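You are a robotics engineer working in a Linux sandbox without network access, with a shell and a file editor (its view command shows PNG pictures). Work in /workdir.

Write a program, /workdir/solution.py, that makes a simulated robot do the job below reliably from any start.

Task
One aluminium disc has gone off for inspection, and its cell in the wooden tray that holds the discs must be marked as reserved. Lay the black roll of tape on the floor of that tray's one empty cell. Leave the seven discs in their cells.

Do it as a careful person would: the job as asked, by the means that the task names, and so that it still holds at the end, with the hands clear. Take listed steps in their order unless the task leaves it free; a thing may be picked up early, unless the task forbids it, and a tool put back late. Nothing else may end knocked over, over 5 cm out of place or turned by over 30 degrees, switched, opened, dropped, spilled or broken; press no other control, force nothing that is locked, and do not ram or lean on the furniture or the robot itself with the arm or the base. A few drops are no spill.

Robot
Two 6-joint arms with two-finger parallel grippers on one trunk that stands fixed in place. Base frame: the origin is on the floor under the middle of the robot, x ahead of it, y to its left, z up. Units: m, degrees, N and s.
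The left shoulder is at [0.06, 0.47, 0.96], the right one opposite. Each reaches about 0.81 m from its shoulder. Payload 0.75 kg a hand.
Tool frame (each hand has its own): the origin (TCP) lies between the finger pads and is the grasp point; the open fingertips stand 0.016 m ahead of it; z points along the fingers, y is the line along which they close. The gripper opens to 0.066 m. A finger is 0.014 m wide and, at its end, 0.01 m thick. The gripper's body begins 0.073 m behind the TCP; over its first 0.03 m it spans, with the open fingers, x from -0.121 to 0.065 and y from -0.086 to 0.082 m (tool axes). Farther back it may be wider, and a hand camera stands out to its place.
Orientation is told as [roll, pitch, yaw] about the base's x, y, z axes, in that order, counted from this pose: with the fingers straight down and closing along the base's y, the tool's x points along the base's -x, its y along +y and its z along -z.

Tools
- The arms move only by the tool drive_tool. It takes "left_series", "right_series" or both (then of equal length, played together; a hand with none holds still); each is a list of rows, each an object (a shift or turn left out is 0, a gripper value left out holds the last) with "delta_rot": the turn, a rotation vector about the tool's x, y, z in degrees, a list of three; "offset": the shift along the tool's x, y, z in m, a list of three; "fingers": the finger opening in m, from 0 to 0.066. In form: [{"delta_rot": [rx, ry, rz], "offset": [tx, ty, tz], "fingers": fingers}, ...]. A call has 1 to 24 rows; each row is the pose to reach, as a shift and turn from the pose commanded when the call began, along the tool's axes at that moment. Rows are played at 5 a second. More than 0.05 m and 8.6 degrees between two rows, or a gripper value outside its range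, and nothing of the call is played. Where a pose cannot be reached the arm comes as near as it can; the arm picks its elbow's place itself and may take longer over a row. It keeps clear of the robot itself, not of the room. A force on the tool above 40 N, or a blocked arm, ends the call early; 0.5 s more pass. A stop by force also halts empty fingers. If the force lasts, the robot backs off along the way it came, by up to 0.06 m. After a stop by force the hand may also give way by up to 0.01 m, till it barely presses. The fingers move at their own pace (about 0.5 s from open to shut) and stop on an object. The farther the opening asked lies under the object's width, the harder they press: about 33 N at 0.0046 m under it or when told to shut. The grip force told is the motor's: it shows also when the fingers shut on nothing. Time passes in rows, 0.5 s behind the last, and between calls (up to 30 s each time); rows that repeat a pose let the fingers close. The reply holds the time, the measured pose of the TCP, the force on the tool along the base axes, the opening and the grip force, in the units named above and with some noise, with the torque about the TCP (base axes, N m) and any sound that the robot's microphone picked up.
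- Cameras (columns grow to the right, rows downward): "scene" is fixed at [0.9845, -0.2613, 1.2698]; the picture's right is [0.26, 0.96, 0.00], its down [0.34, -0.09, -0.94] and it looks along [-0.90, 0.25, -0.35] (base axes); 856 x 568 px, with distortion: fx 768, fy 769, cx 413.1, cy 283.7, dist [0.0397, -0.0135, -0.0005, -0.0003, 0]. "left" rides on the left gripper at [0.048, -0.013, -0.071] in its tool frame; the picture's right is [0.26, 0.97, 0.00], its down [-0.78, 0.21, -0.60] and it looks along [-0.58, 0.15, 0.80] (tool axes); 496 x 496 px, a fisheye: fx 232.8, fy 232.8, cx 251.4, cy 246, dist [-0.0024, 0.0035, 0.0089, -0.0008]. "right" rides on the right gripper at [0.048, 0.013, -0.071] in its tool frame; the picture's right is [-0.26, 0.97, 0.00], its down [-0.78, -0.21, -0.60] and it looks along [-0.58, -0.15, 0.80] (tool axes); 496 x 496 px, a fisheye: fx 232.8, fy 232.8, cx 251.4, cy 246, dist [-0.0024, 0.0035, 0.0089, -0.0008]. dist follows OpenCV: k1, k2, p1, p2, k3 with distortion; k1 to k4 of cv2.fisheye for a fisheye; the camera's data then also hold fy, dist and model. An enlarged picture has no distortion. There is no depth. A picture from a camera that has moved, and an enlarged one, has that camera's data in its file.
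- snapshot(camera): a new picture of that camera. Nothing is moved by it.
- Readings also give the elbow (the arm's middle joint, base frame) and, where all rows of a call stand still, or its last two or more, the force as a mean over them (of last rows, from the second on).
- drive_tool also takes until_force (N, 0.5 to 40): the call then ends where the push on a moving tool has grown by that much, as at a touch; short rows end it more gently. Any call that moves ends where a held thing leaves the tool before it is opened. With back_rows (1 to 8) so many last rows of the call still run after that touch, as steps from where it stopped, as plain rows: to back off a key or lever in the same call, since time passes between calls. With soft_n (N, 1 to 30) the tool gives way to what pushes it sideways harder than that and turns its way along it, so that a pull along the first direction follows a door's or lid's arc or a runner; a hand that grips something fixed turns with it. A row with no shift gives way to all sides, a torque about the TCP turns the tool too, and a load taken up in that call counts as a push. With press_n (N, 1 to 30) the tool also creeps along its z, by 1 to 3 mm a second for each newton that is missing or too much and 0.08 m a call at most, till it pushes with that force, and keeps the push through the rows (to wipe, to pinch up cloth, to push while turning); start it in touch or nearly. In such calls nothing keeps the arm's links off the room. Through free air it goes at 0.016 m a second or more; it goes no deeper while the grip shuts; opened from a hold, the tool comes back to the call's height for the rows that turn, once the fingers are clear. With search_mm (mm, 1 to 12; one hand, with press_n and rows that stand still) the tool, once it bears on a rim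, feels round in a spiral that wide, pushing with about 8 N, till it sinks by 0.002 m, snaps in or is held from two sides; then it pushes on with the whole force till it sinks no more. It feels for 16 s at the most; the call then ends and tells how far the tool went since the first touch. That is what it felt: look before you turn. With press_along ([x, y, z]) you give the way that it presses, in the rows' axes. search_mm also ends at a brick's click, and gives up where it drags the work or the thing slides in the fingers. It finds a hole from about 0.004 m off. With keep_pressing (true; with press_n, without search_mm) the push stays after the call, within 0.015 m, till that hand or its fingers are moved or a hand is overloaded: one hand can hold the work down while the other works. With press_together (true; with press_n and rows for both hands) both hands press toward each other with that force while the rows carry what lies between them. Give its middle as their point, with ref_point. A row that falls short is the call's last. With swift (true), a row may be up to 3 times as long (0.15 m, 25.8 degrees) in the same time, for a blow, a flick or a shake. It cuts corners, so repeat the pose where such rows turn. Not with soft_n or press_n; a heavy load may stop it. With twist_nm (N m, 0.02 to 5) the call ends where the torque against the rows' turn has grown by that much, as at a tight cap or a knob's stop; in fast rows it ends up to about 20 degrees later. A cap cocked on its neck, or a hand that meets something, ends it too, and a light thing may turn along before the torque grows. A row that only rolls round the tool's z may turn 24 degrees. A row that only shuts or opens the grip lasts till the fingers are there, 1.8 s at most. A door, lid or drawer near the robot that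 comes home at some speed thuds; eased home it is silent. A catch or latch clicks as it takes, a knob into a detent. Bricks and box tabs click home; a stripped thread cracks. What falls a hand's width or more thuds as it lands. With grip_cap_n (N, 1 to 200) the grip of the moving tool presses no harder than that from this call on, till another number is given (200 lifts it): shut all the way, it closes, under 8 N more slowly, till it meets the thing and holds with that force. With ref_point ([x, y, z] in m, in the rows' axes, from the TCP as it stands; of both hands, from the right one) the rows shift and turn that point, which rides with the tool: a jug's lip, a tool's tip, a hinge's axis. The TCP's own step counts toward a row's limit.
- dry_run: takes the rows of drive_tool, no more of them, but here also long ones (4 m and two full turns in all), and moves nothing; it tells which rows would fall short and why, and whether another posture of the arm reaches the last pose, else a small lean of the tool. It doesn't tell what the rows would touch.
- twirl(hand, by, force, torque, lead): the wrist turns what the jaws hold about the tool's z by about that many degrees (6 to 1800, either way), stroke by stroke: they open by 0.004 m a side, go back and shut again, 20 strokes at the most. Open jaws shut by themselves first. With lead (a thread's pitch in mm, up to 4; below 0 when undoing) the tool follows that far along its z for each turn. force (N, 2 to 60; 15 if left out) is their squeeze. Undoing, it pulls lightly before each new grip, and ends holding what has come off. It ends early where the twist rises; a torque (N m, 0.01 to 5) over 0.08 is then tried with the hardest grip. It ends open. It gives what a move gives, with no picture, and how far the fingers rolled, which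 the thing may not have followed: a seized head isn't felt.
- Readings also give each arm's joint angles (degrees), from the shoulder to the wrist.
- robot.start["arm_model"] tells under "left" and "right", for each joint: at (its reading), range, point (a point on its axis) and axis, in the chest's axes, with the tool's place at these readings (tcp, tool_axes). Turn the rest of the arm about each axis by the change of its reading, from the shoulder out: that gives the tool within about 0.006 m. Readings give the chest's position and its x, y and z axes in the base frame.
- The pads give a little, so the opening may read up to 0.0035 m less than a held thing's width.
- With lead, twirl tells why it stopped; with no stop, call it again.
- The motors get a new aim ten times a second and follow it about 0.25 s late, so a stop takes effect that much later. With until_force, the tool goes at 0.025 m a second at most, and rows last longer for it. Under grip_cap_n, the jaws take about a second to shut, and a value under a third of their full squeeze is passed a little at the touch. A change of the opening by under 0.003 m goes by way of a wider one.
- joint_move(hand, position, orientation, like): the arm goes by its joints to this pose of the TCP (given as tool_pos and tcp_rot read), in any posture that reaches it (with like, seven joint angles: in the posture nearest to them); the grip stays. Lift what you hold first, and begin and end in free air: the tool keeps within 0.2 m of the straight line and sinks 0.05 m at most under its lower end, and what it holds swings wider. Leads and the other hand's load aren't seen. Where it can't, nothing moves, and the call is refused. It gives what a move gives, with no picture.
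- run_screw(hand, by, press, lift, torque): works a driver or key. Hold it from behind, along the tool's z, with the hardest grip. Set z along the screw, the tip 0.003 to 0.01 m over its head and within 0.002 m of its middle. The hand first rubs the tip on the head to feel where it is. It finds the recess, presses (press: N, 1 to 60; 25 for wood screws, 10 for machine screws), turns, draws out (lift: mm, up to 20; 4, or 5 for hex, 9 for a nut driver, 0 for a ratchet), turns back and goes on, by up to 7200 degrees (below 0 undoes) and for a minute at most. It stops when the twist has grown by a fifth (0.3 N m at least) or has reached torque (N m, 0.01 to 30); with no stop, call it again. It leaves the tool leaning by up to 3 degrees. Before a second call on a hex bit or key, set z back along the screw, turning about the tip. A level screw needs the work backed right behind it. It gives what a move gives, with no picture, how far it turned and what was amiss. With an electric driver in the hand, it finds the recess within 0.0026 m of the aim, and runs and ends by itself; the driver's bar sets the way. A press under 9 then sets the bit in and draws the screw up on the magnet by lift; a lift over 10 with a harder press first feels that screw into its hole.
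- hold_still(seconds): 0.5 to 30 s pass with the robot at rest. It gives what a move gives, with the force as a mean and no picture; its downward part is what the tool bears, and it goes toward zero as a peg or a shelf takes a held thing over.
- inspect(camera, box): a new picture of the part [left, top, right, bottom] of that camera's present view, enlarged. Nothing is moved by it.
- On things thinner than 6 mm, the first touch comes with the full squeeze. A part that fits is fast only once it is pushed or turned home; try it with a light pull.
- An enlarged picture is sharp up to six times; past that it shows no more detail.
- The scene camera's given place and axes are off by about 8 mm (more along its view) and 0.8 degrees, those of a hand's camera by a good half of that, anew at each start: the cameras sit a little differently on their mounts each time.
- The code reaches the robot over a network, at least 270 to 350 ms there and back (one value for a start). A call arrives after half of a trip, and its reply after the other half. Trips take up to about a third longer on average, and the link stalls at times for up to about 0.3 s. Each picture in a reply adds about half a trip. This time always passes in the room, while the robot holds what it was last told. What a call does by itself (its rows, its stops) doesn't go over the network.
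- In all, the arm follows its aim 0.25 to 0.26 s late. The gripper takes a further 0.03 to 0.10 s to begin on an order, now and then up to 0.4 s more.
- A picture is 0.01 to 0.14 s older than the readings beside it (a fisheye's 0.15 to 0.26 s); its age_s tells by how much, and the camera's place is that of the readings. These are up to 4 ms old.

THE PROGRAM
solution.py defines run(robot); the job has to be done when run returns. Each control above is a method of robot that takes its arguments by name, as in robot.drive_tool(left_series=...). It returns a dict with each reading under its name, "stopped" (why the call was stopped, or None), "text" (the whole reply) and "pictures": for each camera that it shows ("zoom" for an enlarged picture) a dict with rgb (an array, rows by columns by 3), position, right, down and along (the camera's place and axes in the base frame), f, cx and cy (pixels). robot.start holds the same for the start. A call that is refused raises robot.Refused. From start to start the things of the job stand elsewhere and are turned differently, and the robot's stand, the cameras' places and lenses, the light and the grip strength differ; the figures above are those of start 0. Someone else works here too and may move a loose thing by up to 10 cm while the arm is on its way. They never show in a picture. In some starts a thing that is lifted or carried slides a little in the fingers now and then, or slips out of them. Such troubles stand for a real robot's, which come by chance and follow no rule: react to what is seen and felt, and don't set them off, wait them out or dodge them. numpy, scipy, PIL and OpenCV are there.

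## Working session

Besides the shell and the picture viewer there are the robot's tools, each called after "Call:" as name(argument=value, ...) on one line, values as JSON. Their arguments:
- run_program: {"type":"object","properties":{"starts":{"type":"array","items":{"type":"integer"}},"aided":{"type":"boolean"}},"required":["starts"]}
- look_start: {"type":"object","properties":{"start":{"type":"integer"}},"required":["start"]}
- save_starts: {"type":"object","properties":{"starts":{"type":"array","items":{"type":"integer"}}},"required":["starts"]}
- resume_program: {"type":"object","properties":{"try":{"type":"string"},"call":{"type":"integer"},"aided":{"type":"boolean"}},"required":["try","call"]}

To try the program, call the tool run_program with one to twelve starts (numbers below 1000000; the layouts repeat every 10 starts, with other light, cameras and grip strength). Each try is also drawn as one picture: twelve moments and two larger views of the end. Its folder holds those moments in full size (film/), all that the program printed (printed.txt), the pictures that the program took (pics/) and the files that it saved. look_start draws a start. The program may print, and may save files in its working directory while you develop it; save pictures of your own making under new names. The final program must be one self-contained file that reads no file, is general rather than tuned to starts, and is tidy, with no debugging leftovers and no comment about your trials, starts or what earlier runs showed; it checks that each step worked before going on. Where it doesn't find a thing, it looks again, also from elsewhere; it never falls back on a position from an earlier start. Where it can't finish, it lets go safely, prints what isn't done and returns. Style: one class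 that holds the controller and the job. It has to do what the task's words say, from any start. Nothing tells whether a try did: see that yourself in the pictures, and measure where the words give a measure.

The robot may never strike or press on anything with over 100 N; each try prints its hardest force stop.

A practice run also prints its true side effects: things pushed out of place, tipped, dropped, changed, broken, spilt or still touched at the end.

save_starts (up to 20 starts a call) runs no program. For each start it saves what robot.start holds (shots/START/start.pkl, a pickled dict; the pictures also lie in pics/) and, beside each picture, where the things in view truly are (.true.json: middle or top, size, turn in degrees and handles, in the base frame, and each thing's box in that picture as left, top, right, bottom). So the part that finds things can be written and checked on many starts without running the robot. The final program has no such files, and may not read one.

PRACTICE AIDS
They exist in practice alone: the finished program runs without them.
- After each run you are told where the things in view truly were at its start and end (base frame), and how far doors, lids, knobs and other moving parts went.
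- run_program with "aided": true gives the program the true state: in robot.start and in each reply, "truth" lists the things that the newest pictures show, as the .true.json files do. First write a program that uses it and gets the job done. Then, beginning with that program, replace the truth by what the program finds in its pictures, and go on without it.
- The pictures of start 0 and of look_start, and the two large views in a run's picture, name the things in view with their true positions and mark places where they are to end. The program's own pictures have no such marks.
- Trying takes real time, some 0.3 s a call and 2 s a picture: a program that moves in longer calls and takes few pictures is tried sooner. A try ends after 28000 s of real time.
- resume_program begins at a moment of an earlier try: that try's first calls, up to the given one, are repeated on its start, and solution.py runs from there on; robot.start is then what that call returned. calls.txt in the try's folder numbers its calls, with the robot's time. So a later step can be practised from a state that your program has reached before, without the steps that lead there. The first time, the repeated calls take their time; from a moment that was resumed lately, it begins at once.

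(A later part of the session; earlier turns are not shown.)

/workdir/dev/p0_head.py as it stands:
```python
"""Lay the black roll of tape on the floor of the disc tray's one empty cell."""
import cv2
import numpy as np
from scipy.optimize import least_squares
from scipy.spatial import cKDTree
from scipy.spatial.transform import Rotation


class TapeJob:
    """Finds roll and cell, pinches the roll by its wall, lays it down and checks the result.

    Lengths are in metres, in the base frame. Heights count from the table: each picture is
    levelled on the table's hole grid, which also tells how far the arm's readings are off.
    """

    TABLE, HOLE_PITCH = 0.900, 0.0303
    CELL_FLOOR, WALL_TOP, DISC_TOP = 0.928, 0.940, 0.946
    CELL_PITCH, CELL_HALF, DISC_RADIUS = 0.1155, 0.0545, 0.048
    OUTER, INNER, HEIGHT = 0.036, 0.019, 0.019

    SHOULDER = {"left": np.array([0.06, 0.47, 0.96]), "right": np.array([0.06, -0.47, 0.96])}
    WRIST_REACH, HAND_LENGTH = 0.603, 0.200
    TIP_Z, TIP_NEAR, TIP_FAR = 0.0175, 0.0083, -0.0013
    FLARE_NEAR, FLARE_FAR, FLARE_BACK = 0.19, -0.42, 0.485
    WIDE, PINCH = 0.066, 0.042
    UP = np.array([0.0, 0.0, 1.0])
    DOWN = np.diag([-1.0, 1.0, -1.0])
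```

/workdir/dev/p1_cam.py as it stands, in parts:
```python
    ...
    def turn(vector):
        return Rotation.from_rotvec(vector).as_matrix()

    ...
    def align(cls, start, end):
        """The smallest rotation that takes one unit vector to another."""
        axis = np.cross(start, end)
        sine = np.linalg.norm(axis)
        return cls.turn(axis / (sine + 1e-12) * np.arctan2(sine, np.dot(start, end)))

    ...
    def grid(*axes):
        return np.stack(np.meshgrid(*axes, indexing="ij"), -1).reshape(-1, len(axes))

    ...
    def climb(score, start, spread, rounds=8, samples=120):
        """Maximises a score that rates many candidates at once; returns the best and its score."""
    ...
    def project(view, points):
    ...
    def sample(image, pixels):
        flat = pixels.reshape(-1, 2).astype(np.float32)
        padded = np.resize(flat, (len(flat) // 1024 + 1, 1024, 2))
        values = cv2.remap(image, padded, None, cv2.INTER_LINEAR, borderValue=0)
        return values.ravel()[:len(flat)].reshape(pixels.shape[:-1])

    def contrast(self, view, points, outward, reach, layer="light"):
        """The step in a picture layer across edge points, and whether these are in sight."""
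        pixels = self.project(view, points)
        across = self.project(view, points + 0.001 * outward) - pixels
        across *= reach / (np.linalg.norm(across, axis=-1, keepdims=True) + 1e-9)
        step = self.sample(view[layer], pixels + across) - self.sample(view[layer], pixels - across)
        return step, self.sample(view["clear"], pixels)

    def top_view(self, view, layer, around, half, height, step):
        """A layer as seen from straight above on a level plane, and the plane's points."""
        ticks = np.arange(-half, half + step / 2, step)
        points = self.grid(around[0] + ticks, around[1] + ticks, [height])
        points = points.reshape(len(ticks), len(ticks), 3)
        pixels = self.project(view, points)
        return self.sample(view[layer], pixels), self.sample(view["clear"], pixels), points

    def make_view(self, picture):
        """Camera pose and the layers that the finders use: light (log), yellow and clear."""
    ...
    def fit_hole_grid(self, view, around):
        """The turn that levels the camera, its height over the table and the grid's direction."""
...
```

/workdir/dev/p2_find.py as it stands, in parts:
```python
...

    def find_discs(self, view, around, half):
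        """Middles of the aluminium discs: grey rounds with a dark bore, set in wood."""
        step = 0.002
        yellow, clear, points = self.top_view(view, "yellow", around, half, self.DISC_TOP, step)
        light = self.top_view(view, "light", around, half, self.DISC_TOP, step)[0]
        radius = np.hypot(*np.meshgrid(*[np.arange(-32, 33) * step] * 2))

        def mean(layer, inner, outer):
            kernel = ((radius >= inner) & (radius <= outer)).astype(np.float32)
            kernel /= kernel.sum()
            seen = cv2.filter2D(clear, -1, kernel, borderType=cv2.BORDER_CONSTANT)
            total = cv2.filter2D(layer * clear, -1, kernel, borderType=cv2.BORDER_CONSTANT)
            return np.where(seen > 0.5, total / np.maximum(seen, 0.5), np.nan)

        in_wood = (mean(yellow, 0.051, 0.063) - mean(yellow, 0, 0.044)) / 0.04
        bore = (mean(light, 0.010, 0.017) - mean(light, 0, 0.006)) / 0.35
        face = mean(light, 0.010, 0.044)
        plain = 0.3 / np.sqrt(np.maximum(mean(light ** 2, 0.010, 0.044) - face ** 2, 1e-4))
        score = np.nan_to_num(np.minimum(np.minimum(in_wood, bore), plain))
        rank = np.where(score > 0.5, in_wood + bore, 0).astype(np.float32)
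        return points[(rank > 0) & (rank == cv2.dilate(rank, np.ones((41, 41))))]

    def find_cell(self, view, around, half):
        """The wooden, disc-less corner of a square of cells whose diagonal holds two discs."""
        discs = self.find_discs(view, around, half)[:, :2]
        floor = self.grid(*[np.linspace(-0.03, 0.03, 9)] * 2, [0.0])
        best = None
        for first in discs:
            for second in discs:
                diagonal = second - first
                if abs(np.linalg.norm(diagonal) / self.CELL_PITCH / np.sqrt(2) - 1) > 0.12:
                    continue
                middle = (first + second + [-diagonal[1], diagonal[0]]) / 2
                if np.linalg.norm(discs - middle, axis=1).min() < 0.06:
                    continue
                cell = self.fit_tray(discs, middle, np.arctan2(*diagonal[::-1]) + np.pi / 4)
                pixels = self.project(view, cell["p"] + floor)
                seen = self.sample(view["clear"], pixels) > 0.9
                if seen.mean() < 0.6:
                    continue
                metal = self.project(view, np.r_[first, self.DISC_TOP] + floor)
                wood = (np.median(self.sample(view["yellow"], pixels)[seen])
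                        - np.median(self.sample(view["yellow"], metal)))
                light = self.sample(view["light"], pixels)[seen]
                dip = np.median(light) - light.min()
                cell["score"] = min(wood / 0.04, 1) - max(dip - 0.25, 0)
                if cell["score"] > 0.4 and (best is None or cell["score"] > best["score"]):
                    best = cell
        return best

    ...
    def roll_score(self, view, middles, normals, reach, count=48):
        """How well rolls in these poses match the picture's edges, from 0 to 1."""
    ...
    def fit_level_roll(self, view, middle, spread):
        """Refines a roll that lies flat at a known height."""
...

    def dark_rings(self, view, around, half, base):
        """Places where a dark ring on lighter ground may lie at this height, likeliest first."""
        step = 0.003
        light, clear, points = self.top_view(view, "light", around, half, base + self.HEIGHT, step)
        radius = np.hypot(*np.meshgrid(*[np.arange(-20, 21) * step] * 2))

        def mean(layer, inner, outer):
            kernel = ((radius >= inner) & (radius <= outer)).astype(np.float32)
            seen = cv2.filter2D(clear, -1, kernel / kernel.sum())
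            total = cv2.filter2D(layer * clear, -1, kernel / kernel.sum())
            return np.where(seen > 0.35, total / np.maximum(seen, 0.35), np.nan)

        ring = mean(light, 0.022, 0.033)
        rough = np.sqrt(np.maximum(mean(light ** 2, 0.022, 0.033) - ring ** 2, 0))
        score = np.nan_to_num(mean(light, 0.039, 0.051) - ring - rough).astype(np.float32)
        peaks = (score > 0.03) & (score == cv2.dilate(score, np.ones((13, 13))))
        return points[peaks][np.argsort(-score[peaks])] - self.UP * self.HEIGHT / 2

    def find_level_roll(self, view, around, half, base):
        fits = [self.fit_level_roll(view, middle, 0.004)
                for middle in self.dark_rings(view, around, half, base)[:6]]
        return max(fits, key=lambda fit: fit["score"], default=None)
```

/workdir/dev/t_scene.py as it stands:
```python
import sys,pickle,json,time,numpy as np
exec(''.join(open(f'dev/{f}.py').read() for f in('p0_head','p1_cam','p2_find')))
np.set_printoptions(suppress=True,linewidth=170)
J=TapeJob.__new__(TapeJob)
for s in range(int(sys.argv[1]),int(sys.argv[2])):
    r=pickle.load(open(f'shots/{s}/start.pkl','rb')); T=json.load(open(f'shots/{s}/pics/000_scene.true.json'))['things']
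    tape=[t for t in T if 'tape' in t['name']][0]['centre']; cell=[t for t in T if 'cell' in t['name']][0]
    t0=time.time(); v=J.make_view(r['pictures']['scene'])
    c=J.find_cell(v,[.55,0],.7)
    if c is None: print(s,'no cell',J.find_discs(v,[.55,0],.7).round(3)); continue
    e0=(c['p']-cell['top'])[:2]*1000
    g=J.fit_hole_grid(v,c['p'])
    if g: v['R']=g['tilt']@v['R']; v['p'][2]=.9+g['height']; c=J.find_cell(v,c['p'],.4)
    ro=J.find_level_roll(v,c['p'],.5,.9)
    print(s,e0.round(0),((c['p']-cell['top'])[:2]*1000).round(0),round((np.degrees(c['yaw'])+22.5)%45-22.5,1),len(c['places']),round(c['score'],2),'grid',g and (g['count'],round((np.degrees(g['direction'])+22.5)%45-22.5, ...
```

View /workdir/m1.png

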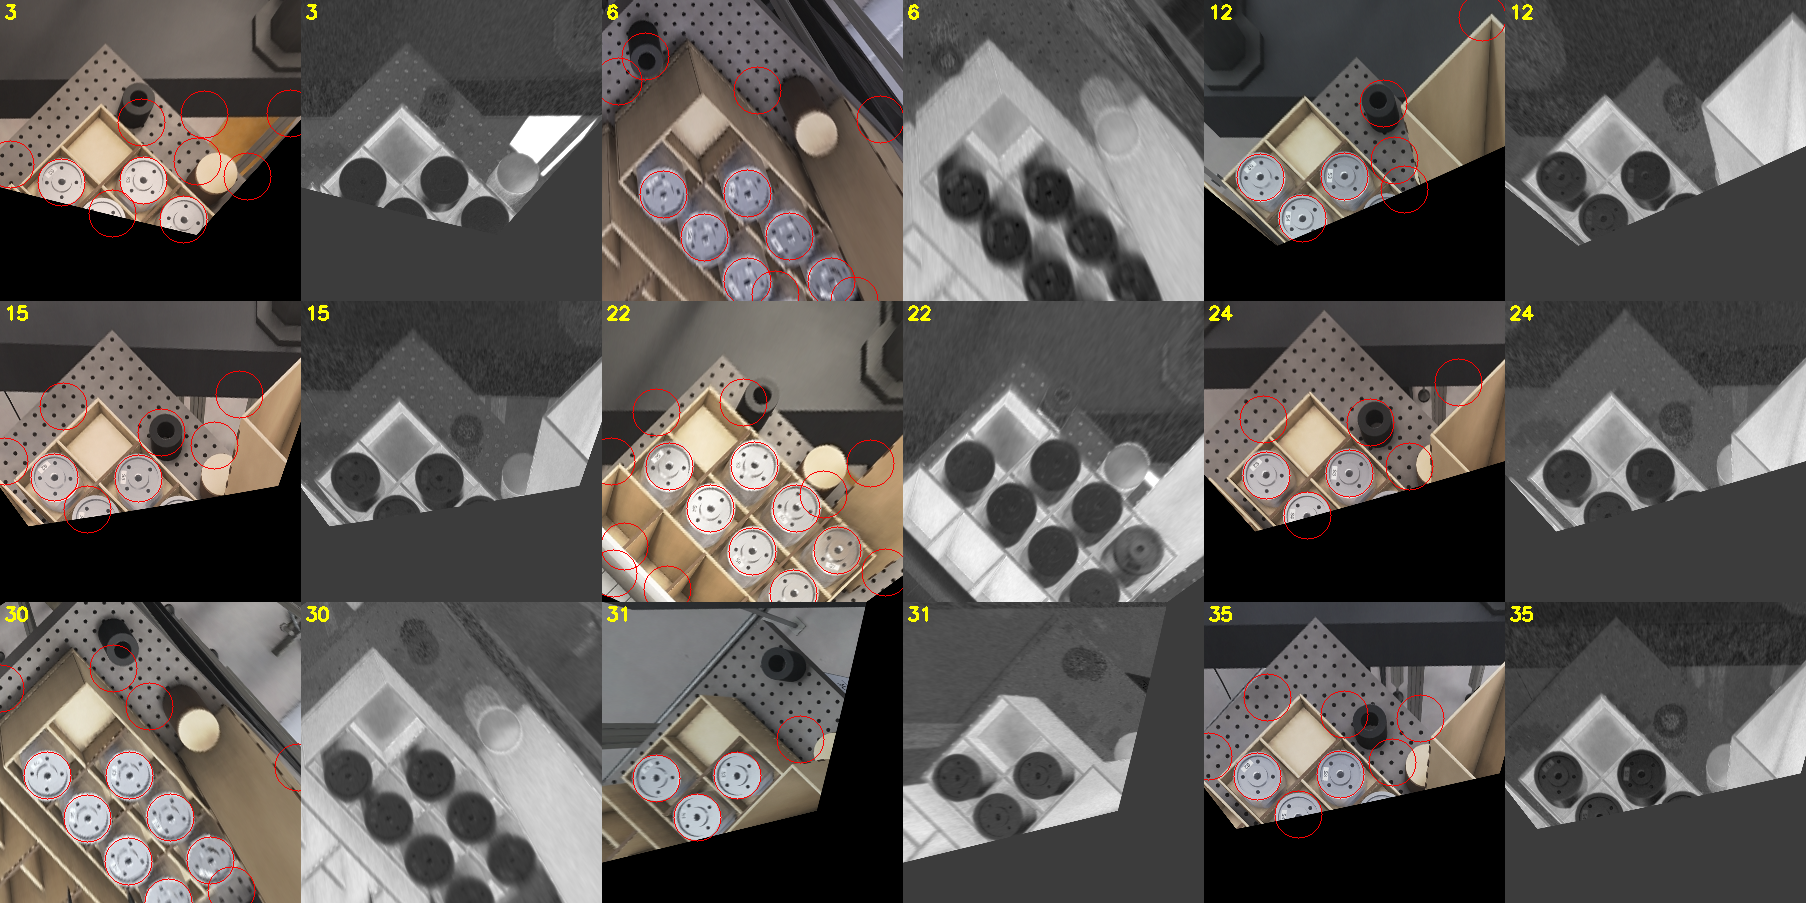

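```bash
cd /workdir; python3 - <<'E'
s=open('dev/p2_find.py').read()
a=s.index('    def find_discs'); b=s.index('    def find_cell')
s=s[:a]+'''    def ring_means(self, view, layer, around, half, height, step, rings):
        """Means of a layer over rings (inner, outer radius) around each point of a level plane."""
        values, clear, points = self.top_view(view, layer, around, half, height, step)
        means = []
        for inner, outer in rings:
            ticks = np.arange(-int(outer / step), int(outer / step) + 1) * step
            radius = np.hypot(*np.meshgrid(ticks, ticks))
            kernel = ((radius >= inner) & (radius <= outer)).astype(np.float32)
            seen, total = (cv2.filter2D(image, -1, kernel / kernel.sum(),
                                        borderType=cv2.BORDER_CONSTANT)
                           for image in (clear, values * clear))
            means.append(np.where(seen > 0.4, total / np.maximum(seen, 0.4), np.nan))
        return points, means

    def find_discs(self, view, around, half):
        """Middles of the aluminium discs: grey rounds with a dark bore and wood all round."""
        plane = (around, half, self.DISC_TOP, 0.002)
        points, (face, frame) = self.ring_means(view, "yellow", *plane, [(0, .044), (.051, .063)])
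        _, (bore, boss) = self.ring_means(view, "light", *plane, [(0, .006), (.010, .017)])
        likely = (frame - face > 0.02) & (boss - bore > 0.15)
        rank = np.where(likely, (frame - face) / 0.03 + (boss - bore) / 0.4, 0).astype(np.float32)
        angles = np.linspace(0, 2 * np.pi, 32, endpoint=False)
        out = np.c_[np.cos(angles), np.sin(angles), 0 * angles]

        def edges(tries):
            middles = np.c_[tries, np.full(len(tries), self.DISC_TOP)][:, None]
            rim, seen_rim = self.contrast(view, middles + out * self.DISC_RADIUS, out, 2, "yellow")
            hole, seen_hole = self.contrast(view, middles + out * 0.0075, out, 1.5)
            return (np.tanh(rim / 0.06) * seen_rim + np.tanh(hole / 0.5) * seen_hole).mean(1)

        discs = []
        for middle in points[likely & (rank == cv2.dilate(rank, np.ones((31, 31))))]:
            pixels = self.project(view, middle + out[:, None] * np.arange(.01, .071, .003)[:, None])
            yellow, seen = self.sample(view["yellow"], pixels), self.sample(view["clear"], pixels)
            whole = seen.min(1) > 0.9
            if whole.sum() >= 14:
                step = yellow[whole, 13:].max(1) - yellow[whole, :11].max(1)
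                if (step > 0.02).mean() > 0.75:
                    discs.append(self.climb(edges, middle[:2], [0.002] * 2, 5, 40)[0])
        return np.reshape(discs, (-1, 2))

'''+s[b:]
s=s.replace("self.find_discs(view, around, half)[:, :2]","self.find_discs(view, around, half)")
a=s.index('    def dark_rings')
s=s[:a]+'''    def find_level_roll(self, view, around, half, base):
        """The best match for a roll that lies flat on a surface of this height."""
        points, (ring, ground) = self.ring_means(
            view, "light", around, half, base + self.HEIGHT, 0.004, [(.022, .033), (.040, .056)])
        middles = points[ground - ring > 0.08] - self.UP * self.HEIGHT / 2
        if not len(middles):
            return None
        scores = self.roll_score(view, middles, np.tile(self.UP, (len(middles), 1)), 3.5, 20)
        fits = []
        for _ in range(4):
            middle = middles[scores.argmax()]
            fits.append(self.fit_level_roll(view, middle, 0.003))
            scores[np.linalg.norm(middles - middle, axis=1) < 0.012] = -1
        return max(fits, key=lambda fit: fit["score"])
'''
open('dev/p2_find.py','w').write(s)
E
sed -i 's/^    ro=J.find_level_roll/    if c is None: print(s,"lost"); continue\n    ro=J.find_level_roll/' dev/t_scene.py
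(python3 dev/t_scene.py 0 20 >o1 & python3 dev/t_scene.py 20 40 > o2; wait); cat o1 o2| sed 's/np\.[a-z0-9]*//g'
```

```text
0 [-17.   6.] [-5.  2.] 0.2 4 1 grid ((28), (-0.1)) roll [-7.  3.] 0.73 2.0
1 [-6. -5.] [ 2. -9.] 0.1 4 1 grid ((44), (-0.3)) roll [ 18. -18.] 0.39 1.8
2 [ 2. 28.] [ 1. -5.] 0.1 3 0.68 grid ((34), (-0.3)) roll [ 1. -4.] 0.8 1.7
3 [10.  3.] [4. 2.] 0.8 3 1 grid ((60), (-0.1)) roll [3. 4.] 0.76 1.9
4 [15. -4.] [ 7. -6.] 1.1 2 0.62 grid ((69), (0.3)) roll [ 4. -5.] 0.74 1.8
5 [ 5. -9.] [15. -7.] 0.7 2 1 grid ((79), (0.0)) roll [14. -6.] 0.83 1.6
6 [37.  5.] [-1. -1.] -0.4 5 0.52 grid ((104), (-0.5)) roll [0. 2.] 0.72 2.0
7 [ -7. -18.] [-1. -4.] 0.2 3 0.87 grid ((42), (-0.2)) roll [-1. -3.] 0.87 1.4
8 [20.  3.] [-1. -1.] 0.8 2 0.76 grid ((63), (0.1)) roll [-1. -1.] 0.74 1.4
9 [19.  3.] [5. 8.] 0.3 2 0.83 grid ((53), (-0.5)) roll [ 1. 12.] 0.73 1.6
10 [-13.  -6.] [ -3. -13.] 0.8 4 1 grid ((31), (0.5)) roll [107. 270.] 0.4 1.6
11 [-5.  1.] [-3. -1.] 0.5 4 1 grid ((49), (0.1)) roll [ 30. 128.] 0.46 1.6
12 [ 2. -5.] [12.  4.] 0.8 3 0.83 grid ((32), (0.5)) roll [9. 4.] 0.8 1.6
13 [-8. -8.] [ -1. -11.] 1.3 3 0.93 grid ((65), (0.5)) roll [-2. -9.] 0.86 1.8
14 [10. 21.] [-11.  10.] 0.1 6 0.77 grid ((59), (-0.2)) roll [-12.  12.] 0.89 1.8
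15 [ 1. -7.] [10. -2.] 0.7 2 0.64 grid ((71), (-0.0)) roll [ 8. -1.] 0.9 1.9
16 [-12.   1.] [ -6. -10.] 1.2 4 0.83 grid ((81), (0.8)) roll [-6. -8.] 0.83 2.0
17 [4. 3.] [10. -1.] 0.1 4 1 grid ((36), (-0.3)) roll [4. 6.] 0.41 1.7
18 [-0. -8.] [-5. -7.] 1.0 3 1 grid ((60), (0.3)) roll [-6. -7.] 0.72 1.7
19 [ 5. -1.] [-13.  -0.] -0.0 3 0.95 grid ((50), (-0.4)) roll [-18.   1.] 0.84 1.7
20 [18. -5.] [15. -5.] 0.4 2 1 grid ((40), (-0.5)) roll [14. -3.] 0.85 1.8
21 [ -1. -19.] [  7. -11.] 0.1 3 0.57 grid ((34), (-0.3)) roll [  7. -11.] 0.69 1.7
22 [-21.  17.] [4. 3.] -0.2 7 0.92 grid ((20), (-0.6)) roll [21. -4.] 0.52 2.0
23 [12. -4.] [ 6. -0.] 0.2 2 1 grid ((67), (-0.5)) roll [5. 3.] 0.82 1.7
24 [-5.  5.] [8. 7.] -0.3 3 0.56 grid ((82), (-0.6)) roll [8. 8.] 0.8 1.7
25 [-8.  4.] [ 1. 12.] -0.6 3 0.69 grid ((71), (-0.9)) roll [ 1. 13.] 0.83 1.6
26 [  1. -15.] [  2. -12.] 0.9 3 0.56 grid ((64), (0.6)) roll [  0. -12.] 0.63 1.5
27 [-16.   1.] [-5. -0.] 0.2 3 1 grid ((54), (-0.6)) roll [-4.  2.] 0.69 1.5
28 [ 16. -12.] [ 13. -16.] 0.9 2 1 grid ((73), (0.2)) roll [ 12. -16.] 0.71 1.6
29 [10. -8.] [ 1. 11.] 0.2 5 1 grid ((74), (-0.2)) roll [-0. 16.] 0.85 1.9
30 [ -4. -24.] [-14. -24.] -0.7 7 0.57 grid ((69), (-1.0)) roll [-11. -21.] 0.87 2.0
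31 [ -3. -14.] [  1. -26.] 1.0 3 0.59 grid ((54), (0.7)) roll [ -1. -28.] 0.83 1.6
32 [-15. -11.] [ -0. -20.] 1.2 4 0.78 grid ((31), (0.8)) roll [ -3. -20.] 0.68 1.6
33 [-4. -5.] [-15.  -2.] 0.6 3 1 grid ((67), (-0.1)) roll [-15.   0.] 0.84 1.6
34 [ 18. -12.] [ 9. -7.] 0.8 3 0.82 grid ((80), (0.3)) roll [ 8. -5.] 0.69 2.1
35 [ -5. -13.] [  4. -11.] 0.3 3 0.52 grid ((83), (-0.0)) roll [  1. -10.] 0.81 1.6
36 [  1. -23.] [ -0. -20.] 0.9 4 0.76 grid ((67), (0.5)) roll [ -1. -17.] 0.85 1.6
37 [6. 3.] [-5. -0.] 0.6 2 0.97 grid ((50), (-0.1)) roll [-6.  2.] 0.74 1.6
38 [88. 40.] [-26.  -5.] 1.0 5 0.64 grid ((89), (0.7)) roll [-198.  419.] 0.53 1.9
39 [-44.   2.] [10. -3.] 0.4 6 1 grid ((57), (-0.0)) roll [ 8. -2.] 0.61 1.8
```

```bash
cd /workdir; cat > dev/p3_hand.py <<'E'

    # ------------------------------------------------------------------ the hand and its camera

    @classmethod
    def attitude(cls, heading, lean):
        """Tool axes with the fingers leaning toward the heading and closing across it."""
        return Rotation.from_euler("yz", [-lean, heading], degrees=True).as_matrix() @ cls.DOWN

    def bearing(self, hand, point):
        away = point - self.SHOULDER[hand]
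        return np.degrees(np.arctan2(away[1], away[0]))

    def reading(self, hand):
        angles = Rotation.from_euler("xyz", self.state[hand + "_tcp_rot"], degrees=True)
        return np.array(self.state[hand + "_tool_pos"]), angles.as_matrix() @ self.DOWN

    def pose(self, hand):
        """The tool's true pose: its reading, corrected by what the last picture showed."""
        p, R = self.reading(hand)
        return p + self.UP * self.lift_error[hand], R @ self.turn_error[hand]

    def opening(self, hand):
        return self.state[hand + "_grip_width"]

    def finger_points(self, side, opening, depths):
        """The corners of one finger's cross-sections at these distances from its tip."""
        points = []
        for depth in depths:
            back = 0.001 + self.FLARE_BACK * depth + (0.015 if depth > 0.046 else 0)
            near = self.TIP_NEAR + self.FLARE_NEAR * depth + (0.006 if depth > 0.046 else 0)
            far = self.TIP_FAR + self.FLARE_FAR * depth
            points += [[x, side * (opening / 2 + y), self.TIP_Z - depth]
                       for x in (far, near) for y in (0, back)]
        return np.array(points)

    def tool_view(self, view, hand):
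        """The same picture with the camera's pose in the tool frame."""
        return dict(view, p=self.lens_p[hand] + self.lens_shift[hand], R=self.lens_R[hand])

    def calibrate_lens(self, hand, views):
        """Finds where the camera truly sits from the outline of the wide open fingertips."""
        points, outward = [], []
        for side in (-1, 1):
            near = np.array([self.TIP_NEAR, side * (self.WIDE / 2 + 0.0005), self.TIP_Z])
            far = np.array([self.TIP_FAR, near[1], self.TIP_Z])
            for share in np.linspace(0.04, 1, 12):
                points += [near + 0.025 * share * np.array([self.FLARE_NEAR, side * self.FLARE_BACK, -1]),
                           far + 0.025 * share * np.array([self.FLARE_FAR, side * 0.12, -1]),
                           near + share * (far - near)]
                outward += [[1, 0, 0], [0, -side, 0], [0, -side, 0]]
        points, outward = np.array(points), np.array(outward)
        brightest = np.max([view["light"] for view in views], 0)
        view = dict(views[0], p=self.lens_p[hand], R=self.lens_R[hand], light=brightest)

        def score(shifts, reach):
            return np.tanh(self.contrast(view, points - shifts[:, None], outward, reach)[0] / 0.8).mean(1)

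        shifts = self.grid(*[np.arange(-0.015, 0.0151, 0.0015)] * 3)
        shift, value = self.climb(lambda s: score(s, 1.3), shifts[score(shifts, 3).argmax()], [0.0015] * 3)
        if value > max(self.lens_score[hand], 0.45):
            self.lens_shift[hand], self.lens_score[hand] = shift, value

    def look(self, hand):
        """A picture from the hand, with the fingers masked and the camera's true pose."""
        view = self.make_view(self.robot.snapshot(camera=hand)["pictures"][hand])
        if self.opening(hand) > self.WIDE - 0.001 and len(self.open_views[hand]) < 4:
            self.open_views[hand].append(view)
            self.calibrate_lens(hand, self.open_views[hand])
        inside = self.tool_view(view, hand)
        hidden = np.zeros(view["clear"].shape, np.uint8)
        hidden[int(view["cy"] + 0.8 * view["f"]):] = 1
        for side in (-1, 1):
            for depths in (np.linspace(0, 0.045, 4), np.linspace(0.047, 0.085, 4)):
                corners = self.project(inside, self.finger_points(side, self.opening(hand), depths))
                cv2.fillConvexPoly(hidden, cv2.convexHull(np.round(corners).astype(np.int32)), 1)
        view["clear"] = view["clear"] * (1 - cv2.dilate(hidden, np.ones((7, 7))))

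        read_R = view["R"] @ self.lens_R[hand].T
        read_p = view["p"] - read_R @ self.lens_p[hand]

        def place_camera():
            p, R = read_p + self.UP * self.lift_error[hand], read_R @ self.turn_error[hand]
            view.update(p=p + R @ inside["p"], R=R @ inside["R"], tool=(p, R))

        place_camera()
        holes = self.fit_hole_grid(view, view["p"] + 0.08 * view["R"][:, 2])
        if holes:
            swing = 0.0
            if self.grid_direction is not None:
                swing = (self.grid_direction - holes["direction"] + np.pi / 4) % (np.pi / 2) - np.pi / 4
            R = self.turn([0, 0, swing]) @ holes["tilt"] @ view["tool"][1]
            lift = self.TABLE + holes["height"] - (R @ inside["p"])[2] - read_p[2]
            if Rotation.from_matrix(read_R.T @ R).magnitude() < 0.22 and abs(lift) < 0.05:
                self.turn_error[hand], self.lift_error[hand] = read_R.T @ R, lift
                view["levelled"] = True
                place_camera()
        return view

    def look_at_scene(self):
        view = self.make_view(self.robot.snapshot(camera="scene")["pictures"]["scene"])
        view.update(self.scene_pose)
        return view

    # ------------------------------------------------------------------ moving

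    def drive(self, hand, p, R, pace=0.03, **options):
        """One call toward a true pose. Rows count from the command, so sag cancels out."""
        here, axes = self.pose(hand)
        shift = axes.T @ (p - here)
        spin = Rotation.from_matrix(axes.T @ R).as_rotvec(degrees=True)
        shift, spin = self.turn_error[hand] @ shift, self.turn_error[hand] @ spin
        count = max(1, int(np.ceil(max(np.linalg.norm(shift) / pace, np.linalg.norm(spin) / 6))))
        rows = [dict(offset=(shift * k / count).tolist(), delta_rot=(spin * k / count).tolist())
                for k in range(1, min(count, 23) + 1)]
        self.state = self.robot.drive_tool(**{hand + "_series": rows + rows[-1:]}, **options)
        return self.state["stopped"]

    def go(self, hand, p, R, within=0.002, **options):
        """Drives and corrects till the readings show the pose; False if stopped or short of it."""
        for _ in range(6):
            here, axes = self.pose(hand)
            miss = np.linalg.norm(p - here) + 0.1 * Rotation.from_matrix(axes.T @ R).magnitude()
            if miss < within:
                return True
            if self.drive(hand, p, R, **options):
                return False
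        return np.linalg.norm(p - self.pose(hand)[0]) < within + 0.004

    def set_fingers(self, hand, opening):
        self.state = self.robot.drive_tool(**{hand + "_series": [dict(fingers=float(opening))] * 2})

    def rise(self, hand, height):
        p, R = self.pose(hand)
        if p[2] < height - 0.004:
            return self.go(hand, np.r_[p[:2], height], R, 0.006, pace=0.02)
        return True

    def travel(self, hand, p, R, within=0.002):
        """Goes to a pose over the top of the trays, and comes down on it from above."""
        if np.linalg.norm((p - self.pose(hand)[0])[:2]) > 0.025:
            self.rise(hand, self.DISC_TOP + 0.06)
            above = np.r_[p[:2], max(p[2], self.DISC_TOP + 0.07)]
            self.go(hand, above, R, 0.02)
        return self.go(hand, p, R, within)

    def park(self, hand):
        """Takes an arm up and back to its own side."""
        side = np.sign(self.SHOULDER[hand][1])
        p, R = self.pose(hand)
        if side * p[1] < 0.34 or p[0] > 0.42:
            self.rise(hand, self.TABLE + 0.13)
            rest = np.array([0.28, side * 0.37, self.TABLE + 0.30])
            self.go(hand, rest, self.attitude(self.bearing(hand, rest), 0), 0.03)

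    def reach_margin(self, hand, p, R):
        """How far the wrist stays inside the arm's reach at a true pose of the tool."""
        wrist = p - self.UP * self.lift_error[hand] - self.HAND_LENGTH * R @ self.turn_error[hand][2]
        return self.WRIST_REACH - np.linalg.norm(wrist - self.SHOULDER[hand])

    def view_from(self, hand, target, distance, swing=0.0):
        """Looks at a place from as nearly straight above as the arm can."""
        for lean in range(0, 70, 5):
            R = self.attitude(self.bearing(hand, target) + swing, lean)
            p = target - distance * R[:, 2] - R @ self.lens_p[hand]
            if self.reach_margin(hand, p, R) > 0.025:
                break
        self.travel(hand, p, R, 0.012)
        return self.look(hand)
E
cat > dev/p4_plan.py <<'E'

    # ------------------------------------------------------------------ planning

    def map_obstacles(self, views):
        """Points that fill the tray and whatever else is wooden in every picture that shows it."""
        axes = self.turn([0, 0, self.cell["yaw"]])
        origin = np.r_[self.cell["p"][:2], 0]
        ticks = np.arange(-0.0605, 0.0606, 0.0055)
        block = self.grid(ticks, ticks, np.linspace(self.TABLE + 0.004, self.WALL_TOP, 7))
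        in_wall = np.abs(block[:, :2]).max(1) > self.CELL_HALF
        disc = self.grid(ticks, ticks, [self.DISC_TOP])
        disc = disc[np.hypot(disc[:, 0], disc[:, 1]) < self.DISC_RADIUS + 0.003]
        places = self.cell["places"]
        tray = [block[in_wall]] + [np.r_[block, disc] + np.r_[place * self.CELL_PITCH, 0]
                                   for place in places]
        tray = np.concatenate(tray) @ axes.T + origin

        ticks = np.arange(-0.45, 0.451, 0.01)
        space = self.grid(ticks, ticks, self.TABLE + np.arange(0.012, 0.17, 0.02)) + origin
        space = space[cKDTree(tray[:, :2]).query(space[:, :2])[0] > 0.06]
        wooden, other = np.zeros(len(space)), np.zeros(len(space))
        for view in views:
            pixels = self.project(view, space)
            seen = self.sample(view["clear"], pixels) > 0.9
            wood = self.sample(view["yellow"], pixels) > 0.04
            wooden, other = wooden + (seen & wood), other + (seen & ~wood)
        self.obstacles = cKDTree(np.r_[tray, space[(wooden >= 2) & (other == 0)]])

    def room(self, p, R, opening):
        """The hand's clearance from obstacles and table, as a share of what is comfortable."""
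        depths = [0, 0.008, 0.016, 0.025, 0.035, 0.045, 0.055, 0.07]
        fingers = np.concatenate([self.finger_points(side, opening, depths) for side in (-1, 1)])
        body = self.grid(np.linspace(-0.121, 0.065, 10), np.linspace(-0.086, 0.086, 9), [-0.073])
        fingers, body = p + fingers @ R.T, p + body @ R.T
        finger_gap = self.obstacles.query(fingers, distance_upper_bound=0.03)[0].min()
        body_gap = self.obstacles.query(body, distance_upper_bound=0.04)[0].min()
        return min((finger_gap - 0.003) / 0.009, (body_gap - 0.008) / 0.02,
                   (body[:, 2].min() - self.TABLE - 0.003) / 0.015, 1)

    def hold(self, lean, side):
        """The roll's middle and axis in the tool frame, with one finger central in its bore."""
        slope = np.radians(lean)
        depth = 0.015 - 0.003 * lean / 45
        tip = self.TIP_NEAR - self.TIP_FAR
        rear = -depth * np.tan(slope + np.arctan(self.FLARE_NEAR))
        front = tip * np.cos(slope) + (depth - tip * np.sin(slope)) * max(
            np.tan(-np.arctan(self.FLARE_FAR) - slope), 0)
        R = self.attitude(0, lean)
        middle = np.array([(rear + front) / 2, side * 0.0245, depth - self.HEIGHT / 2])
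        return dict(p=[self.TIP_NEAR, 0, self.TIP_Z] + R.T @ middle, n=R.T @ self.UP)

    def tool_for(self, held, middle, normal, heading, extra_lean=0.0):
        """The tool pose that puts a roll, held so, at this place with this axis."""
        lean = np.degrees(np.arctan2(-held["n"][0], -held["n"][2]))
        level = self.attitude(heading, lean)
        R = self.align(level @ held["n"], normal) @ level
        R = self.attitude(heading, extra_lean) @ self.attitude(heading, 0).T @ R
        return middle - R @ held["p"], R

    def rate(self, hand, p, R, opening, lift):
        """Worst of reach and room at a pose and over it: 1 is comfortable, below 0 won't do."""
        reach = min(self.reach_margin(hand, p + self.UP * h, R) for h in (0, lift)) / 0.025
        return reach if reach < 0 else min(reach, self.room(p, R, opening))

    def plan_laying(self, hand, held, spot):
        """The best way to lay a roll, held so, on a spot: its score, heading, lean and shift."""
        bearing = self.bearing(hand, spot)
        inward = -self.turn([0, 0, np.radians(bearing)])[:, 0]
        middle = spot + self.UP * self.HEIGHT / 2
        options = self.grid(np.arange(-60, 61, 15), [0, 4, 8, 12], [0, 0.005, 0.010])
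        costs = 0.001 * np.abs(options[:, 0]) + 0.04 * options[:, 1] + 25 * options[:, 2]
        best = dict(score=-np.inf)
        for (swing, extra_lean, short), cost in zip(options[np.argsort(costs)], np.sort(costs)):
            if 1 - cost <= best["score"]:
                break
            aside = np.sign(held["p"][1]) * self.attitude(bearing + swing, 0)[:, 1]
            shift = 0.004 * aside + short * inward
            p, R = self.tool_for(held, middle + shift, self.UP, bearing + swing, extra_lean)
            score = self.rate(hand, p, R, self.RELEASE, 0.04) - cost
            if score > best["score"]:
                best = dict(score=score, heading=bearing + swing, extra_lean=extra_lean, shift=shift)
        return best

    def plan_grasp(self, hand, roll, spot):
        """The grasp that is best both for picking the roll up and for laying it on the spot."""
        bearing = self.bearing(hand, roll["p"])
        best = dict(score=-np.inf)
        for lean in range(0, 56, 5):
            for side in (-1, 1):
                if 1 - 0.008 * lean <= best["score"]:
                    return best
                held = self.hold(lean, side)
                laying = self.plan_laying(hand, held, spot)["score"]
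                for swing in np.arange(-90, 91, 15):
                    cost = 0.008 * lean + 0.001 * abs(swing)
                    if laying - cost > best["score"]:
                        p, R = self.tool_for(held, roll["p"], roll["n"], bearing + swing)
                        score = min(laying, self.rate(hand, p, R, self.PINCH, 0.07)) - cost
                        if score > best["score"]:
                            best = dict(score=score, hand=hand, held=held, spot=spot,
                                        heading=bearing + swing, lean=lean)
        return best
E
cat > dev/p5_job.py <<'E'

    # ------------------------------------------------------------------ the job

    def __init__(self, robot):
        self.robot, self.state = robot, robot.start
        self.lens_p, self.lens_R = {}, {}
        for hand in self.SHOULDER:
            view, (p, R) = self.make_view(robot.start["pictures"][hand]), self.reading(hand)
            self.lens_p[hand], self.lens_R[hand] = R.T @ (view["p"] - p), R.T @ view["R"]
        self.lens_shift = {hand: np.zeros(3) for hand in self.SHOULDER}
        self.lens_score = {hand: 0.0 for hand in self.SHOULDER}
        self.open_views = {hand: [] for hand in self.SHOULDER}
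        self.turn_error = {hand: np.eye(3) for hand in self.SHOULDER}
        self.lift_error = {hand: 0.0 for hand in self.SHOULDER}
        self.grid_direction, self.scene_pose = None, {}
        self.cell = self.obstacles = None

    def run(self):
        scene = self.make_view(self.robot.start["pictures"]["scene"])
        self.cell = self.find_cell(scene, [0.55, 0], 0.7)
        holes = self.fit_hole_grid(scene, self.cell["p"])
        self.grid_direction = holes["direction"]
        self.scene_pose = dict(R=holes["tilt"] @ scene["R"], p=np.r_[scene["p"][:2], self.TABLE + holes["height"]])
        scene.update(self.scene_pose)
        self.cell = self.find_cell(scene, self.cell["p"], 0.4)
        roll = self.find_level_roll(scene, self.cell["p"], 0.4, self.TABLE)
        t = self.true('tape')
        roll = dict(p=t, n=self.UP)
        self.map_obstacles([scene])
        plans = [self.plan_grasp(h, roll, self.cell["p"]) for h in self.SHOULDER]
        for p in plans: print({k: v for k, v in p.items() if k != 'held'})
        hand = max(plans, key=lambda p: p["score"])["hand"]
        self.park("left" if hand == "right" else "right")
        v1 = self.view_from(hand, self.cell["p"], 0.24)
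        cell = self.find_cell(v1, self.cell["p"], 0.4)
        print('cell', cell and ((cell["p"] - self.true('cell')) * 1000, np.degrees(cell["yaw"]), cell["score"], len(cell["places"])))
        if cell: self.cell = dict(cell, places=cell["places"])
        v2 = self.view_from(hand, roll["p"], 0.22)
        roll = self.find_level_roll(v2, roll["p"], 0.25, self.TABLE)
        self.map_obstacles([scene, v1, v2])
        plan = self.plan_grasp(hand, roll, self.cell["p"])
        print({k: v for k, v in plan.items() if k != 'held'})
        self.set_fingers(hand, self.PINCH)
        held = plan["held"]
        for above in (0.07, 0.035, 0.035, 0.02):
            p, R = self.tool_for(held, roll["p"], roll["n"], plan["heading"])
            self.travel(hand, p + self.UP * above, R)
            v = self.look(hand)
            new = self.find_level_roll(v, roll["p"], 0.15, self.TABLE)
            print('roll', (new["p"] - roll["p"]) * 1000, (new["p"] - self.true('tape')) * 1000, new["score"])
            roll = new
        p, R = self.tool_for(held, roll["p"], roll["n"], plan["heading"])
        self.go(hand, p + self.UP * 0.016, R)
        self.go(hand, p, R, pace=0.006)
        self.look(hand)
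        self.set_fingers(hand, 0)
        print('width', self.opening(hand))
        self.look(hand)
        self.rise(hand, p[2] + 0.07)
        self.look(hand)
        lay = self.plan_laying(hand, held, self.cell["p"]); print(lay)
        p, R = self.tool_for(held, self.cell["p"] + self.UP * self.HEIGHT / 2 + lay["shift"], self.UP, lay["heading"], lay["extra_lean"])
        if self.opening(hand) < .01 or not self.go(hand, p + self.UP * 0.04, R, .003, pace=.02): print('FAIL'); self.look(hand); self.look_at_scene(); return
        self.look(hand)
        self.go(hand, p + self.UP * 0.018, R)
        self.look(hand)
        for h in (.008, .004, 0, -.003, -.006):
            self.drive(hand, p + self.UP * h, R, pace=.004)
        self.look(hand)
        self.set_fingers(hand, self.RELEASE)
        self.rise(hand, p[2] + 0.04)
        self.set_fingers(hand, self.WIDE)
        self.view_from(hand, self.cell["p"], 0.22)
E
sed -i 's/WIDE, PINCH = 0.066, 0.042/WIDE, PINCH, RELEASE = 0.066, 0.040, 0.031/' dev/p0_head.py
cat > dev/p8_run.py <<'E'


def run(robot):
    TapeJob(robot).run()
E
cat > dev/p9_dev.py <<'E'


import pickle
np.set_printoptions(suppress=True, precision=3, linewidth=170)
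class Dev(TapeJob):
    n = 0
    def __init__(self, robot):
        self.truth = {}
        self.note(robot.start)
        outer = self
        class R:
            start = robot.start; Refused = robot.Refused
            def __getattr__(s, name):
                def call(**kw):
                    rep = getattr(robot, name)(**kw); outer.note(rep); outer.calls += 1; return rep
                return call
        self.calls = 0
        super().__init__(R())
    def note(self, rep):
        for t in rep.get('truth') or []:
            if 'name' in t: self.truth[t['name']] = t
    def true(self, what):
        t = self.truth.get('insulating tape roll' if what == 'tape' else 'disc tray cell 1')
        return np.array(t.get('centre', t.get('top'))) if t else np.full(3, np.nan)
    def look(self, hand):
        v = super().look(hand)
        d = {k: x for k, x in v.items() if k not in ('light', 'yellow', 'clear')}
        d.update(clear8=(v['clear'] > .5), hand=hand, opening=self.opening(hand), lens=(self.lens_p[hand] + self.lens_shift[hand], self.lens_R[hand]), truth=dict(self.truth), cell=self.cell)
        pickle.dump(d, open(f'v{self.n:02d}.pkl', 'wb'))
        t = self.truth.get('insulating tape roll', {})
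        print(f'LOOK v{self.n:02d} #{self.calls}', hand, v['levelled'], 'tool', v['tool'][0], 'E', Rotation.from_matrix(self.turn_error[hand]).as_rotvec(degrees=True).round(1), 'dz', round(self.lift_error[hand] * 1000, 1), 'lens', (self.lens_shift[hand] * 1000).round(1), round(float(self.lens_score[hand]), 2), 'TAPE', t.get('centre'), t.get('tilt'))
        self.n += 1
        return v
    def drive(self, hand, p, R, *a, **kw):
        p0 = self.pose(hand)[0]
        s = super().drive(hand, p, R, *a, **kw)
        q, A = self.pose(hand)
        print(f'  drive #{self.calls}', hand[0], self.state['time_s'], 'by', ((p - p0) * 1000).round(0), 'err', ((q - p) * 1000).round(1), round(np.degrees(Rotation.from_matrix(A.T @ R).magnitude()), 1), 'F', self.state[hand + '_contact_force'], 'w', self.opening(hand), s or '')
        return s

def run(robot):
    Dev(robot).run()
E
cat > build.sh <<'E'
cd /workdir
cat dev/p[0-5]_*.py > dev/core.py
if [ "$1" = final ]; then cat dev/core.py dev/p8_run.py > solution.py; else cat dev/core.py dev/p9_dev.py $1 > solution.py; fi
python3 -c "import ast;ast.parse(open('solution.py').read())"
E
sh build.sh
```

```text
(no output)
```

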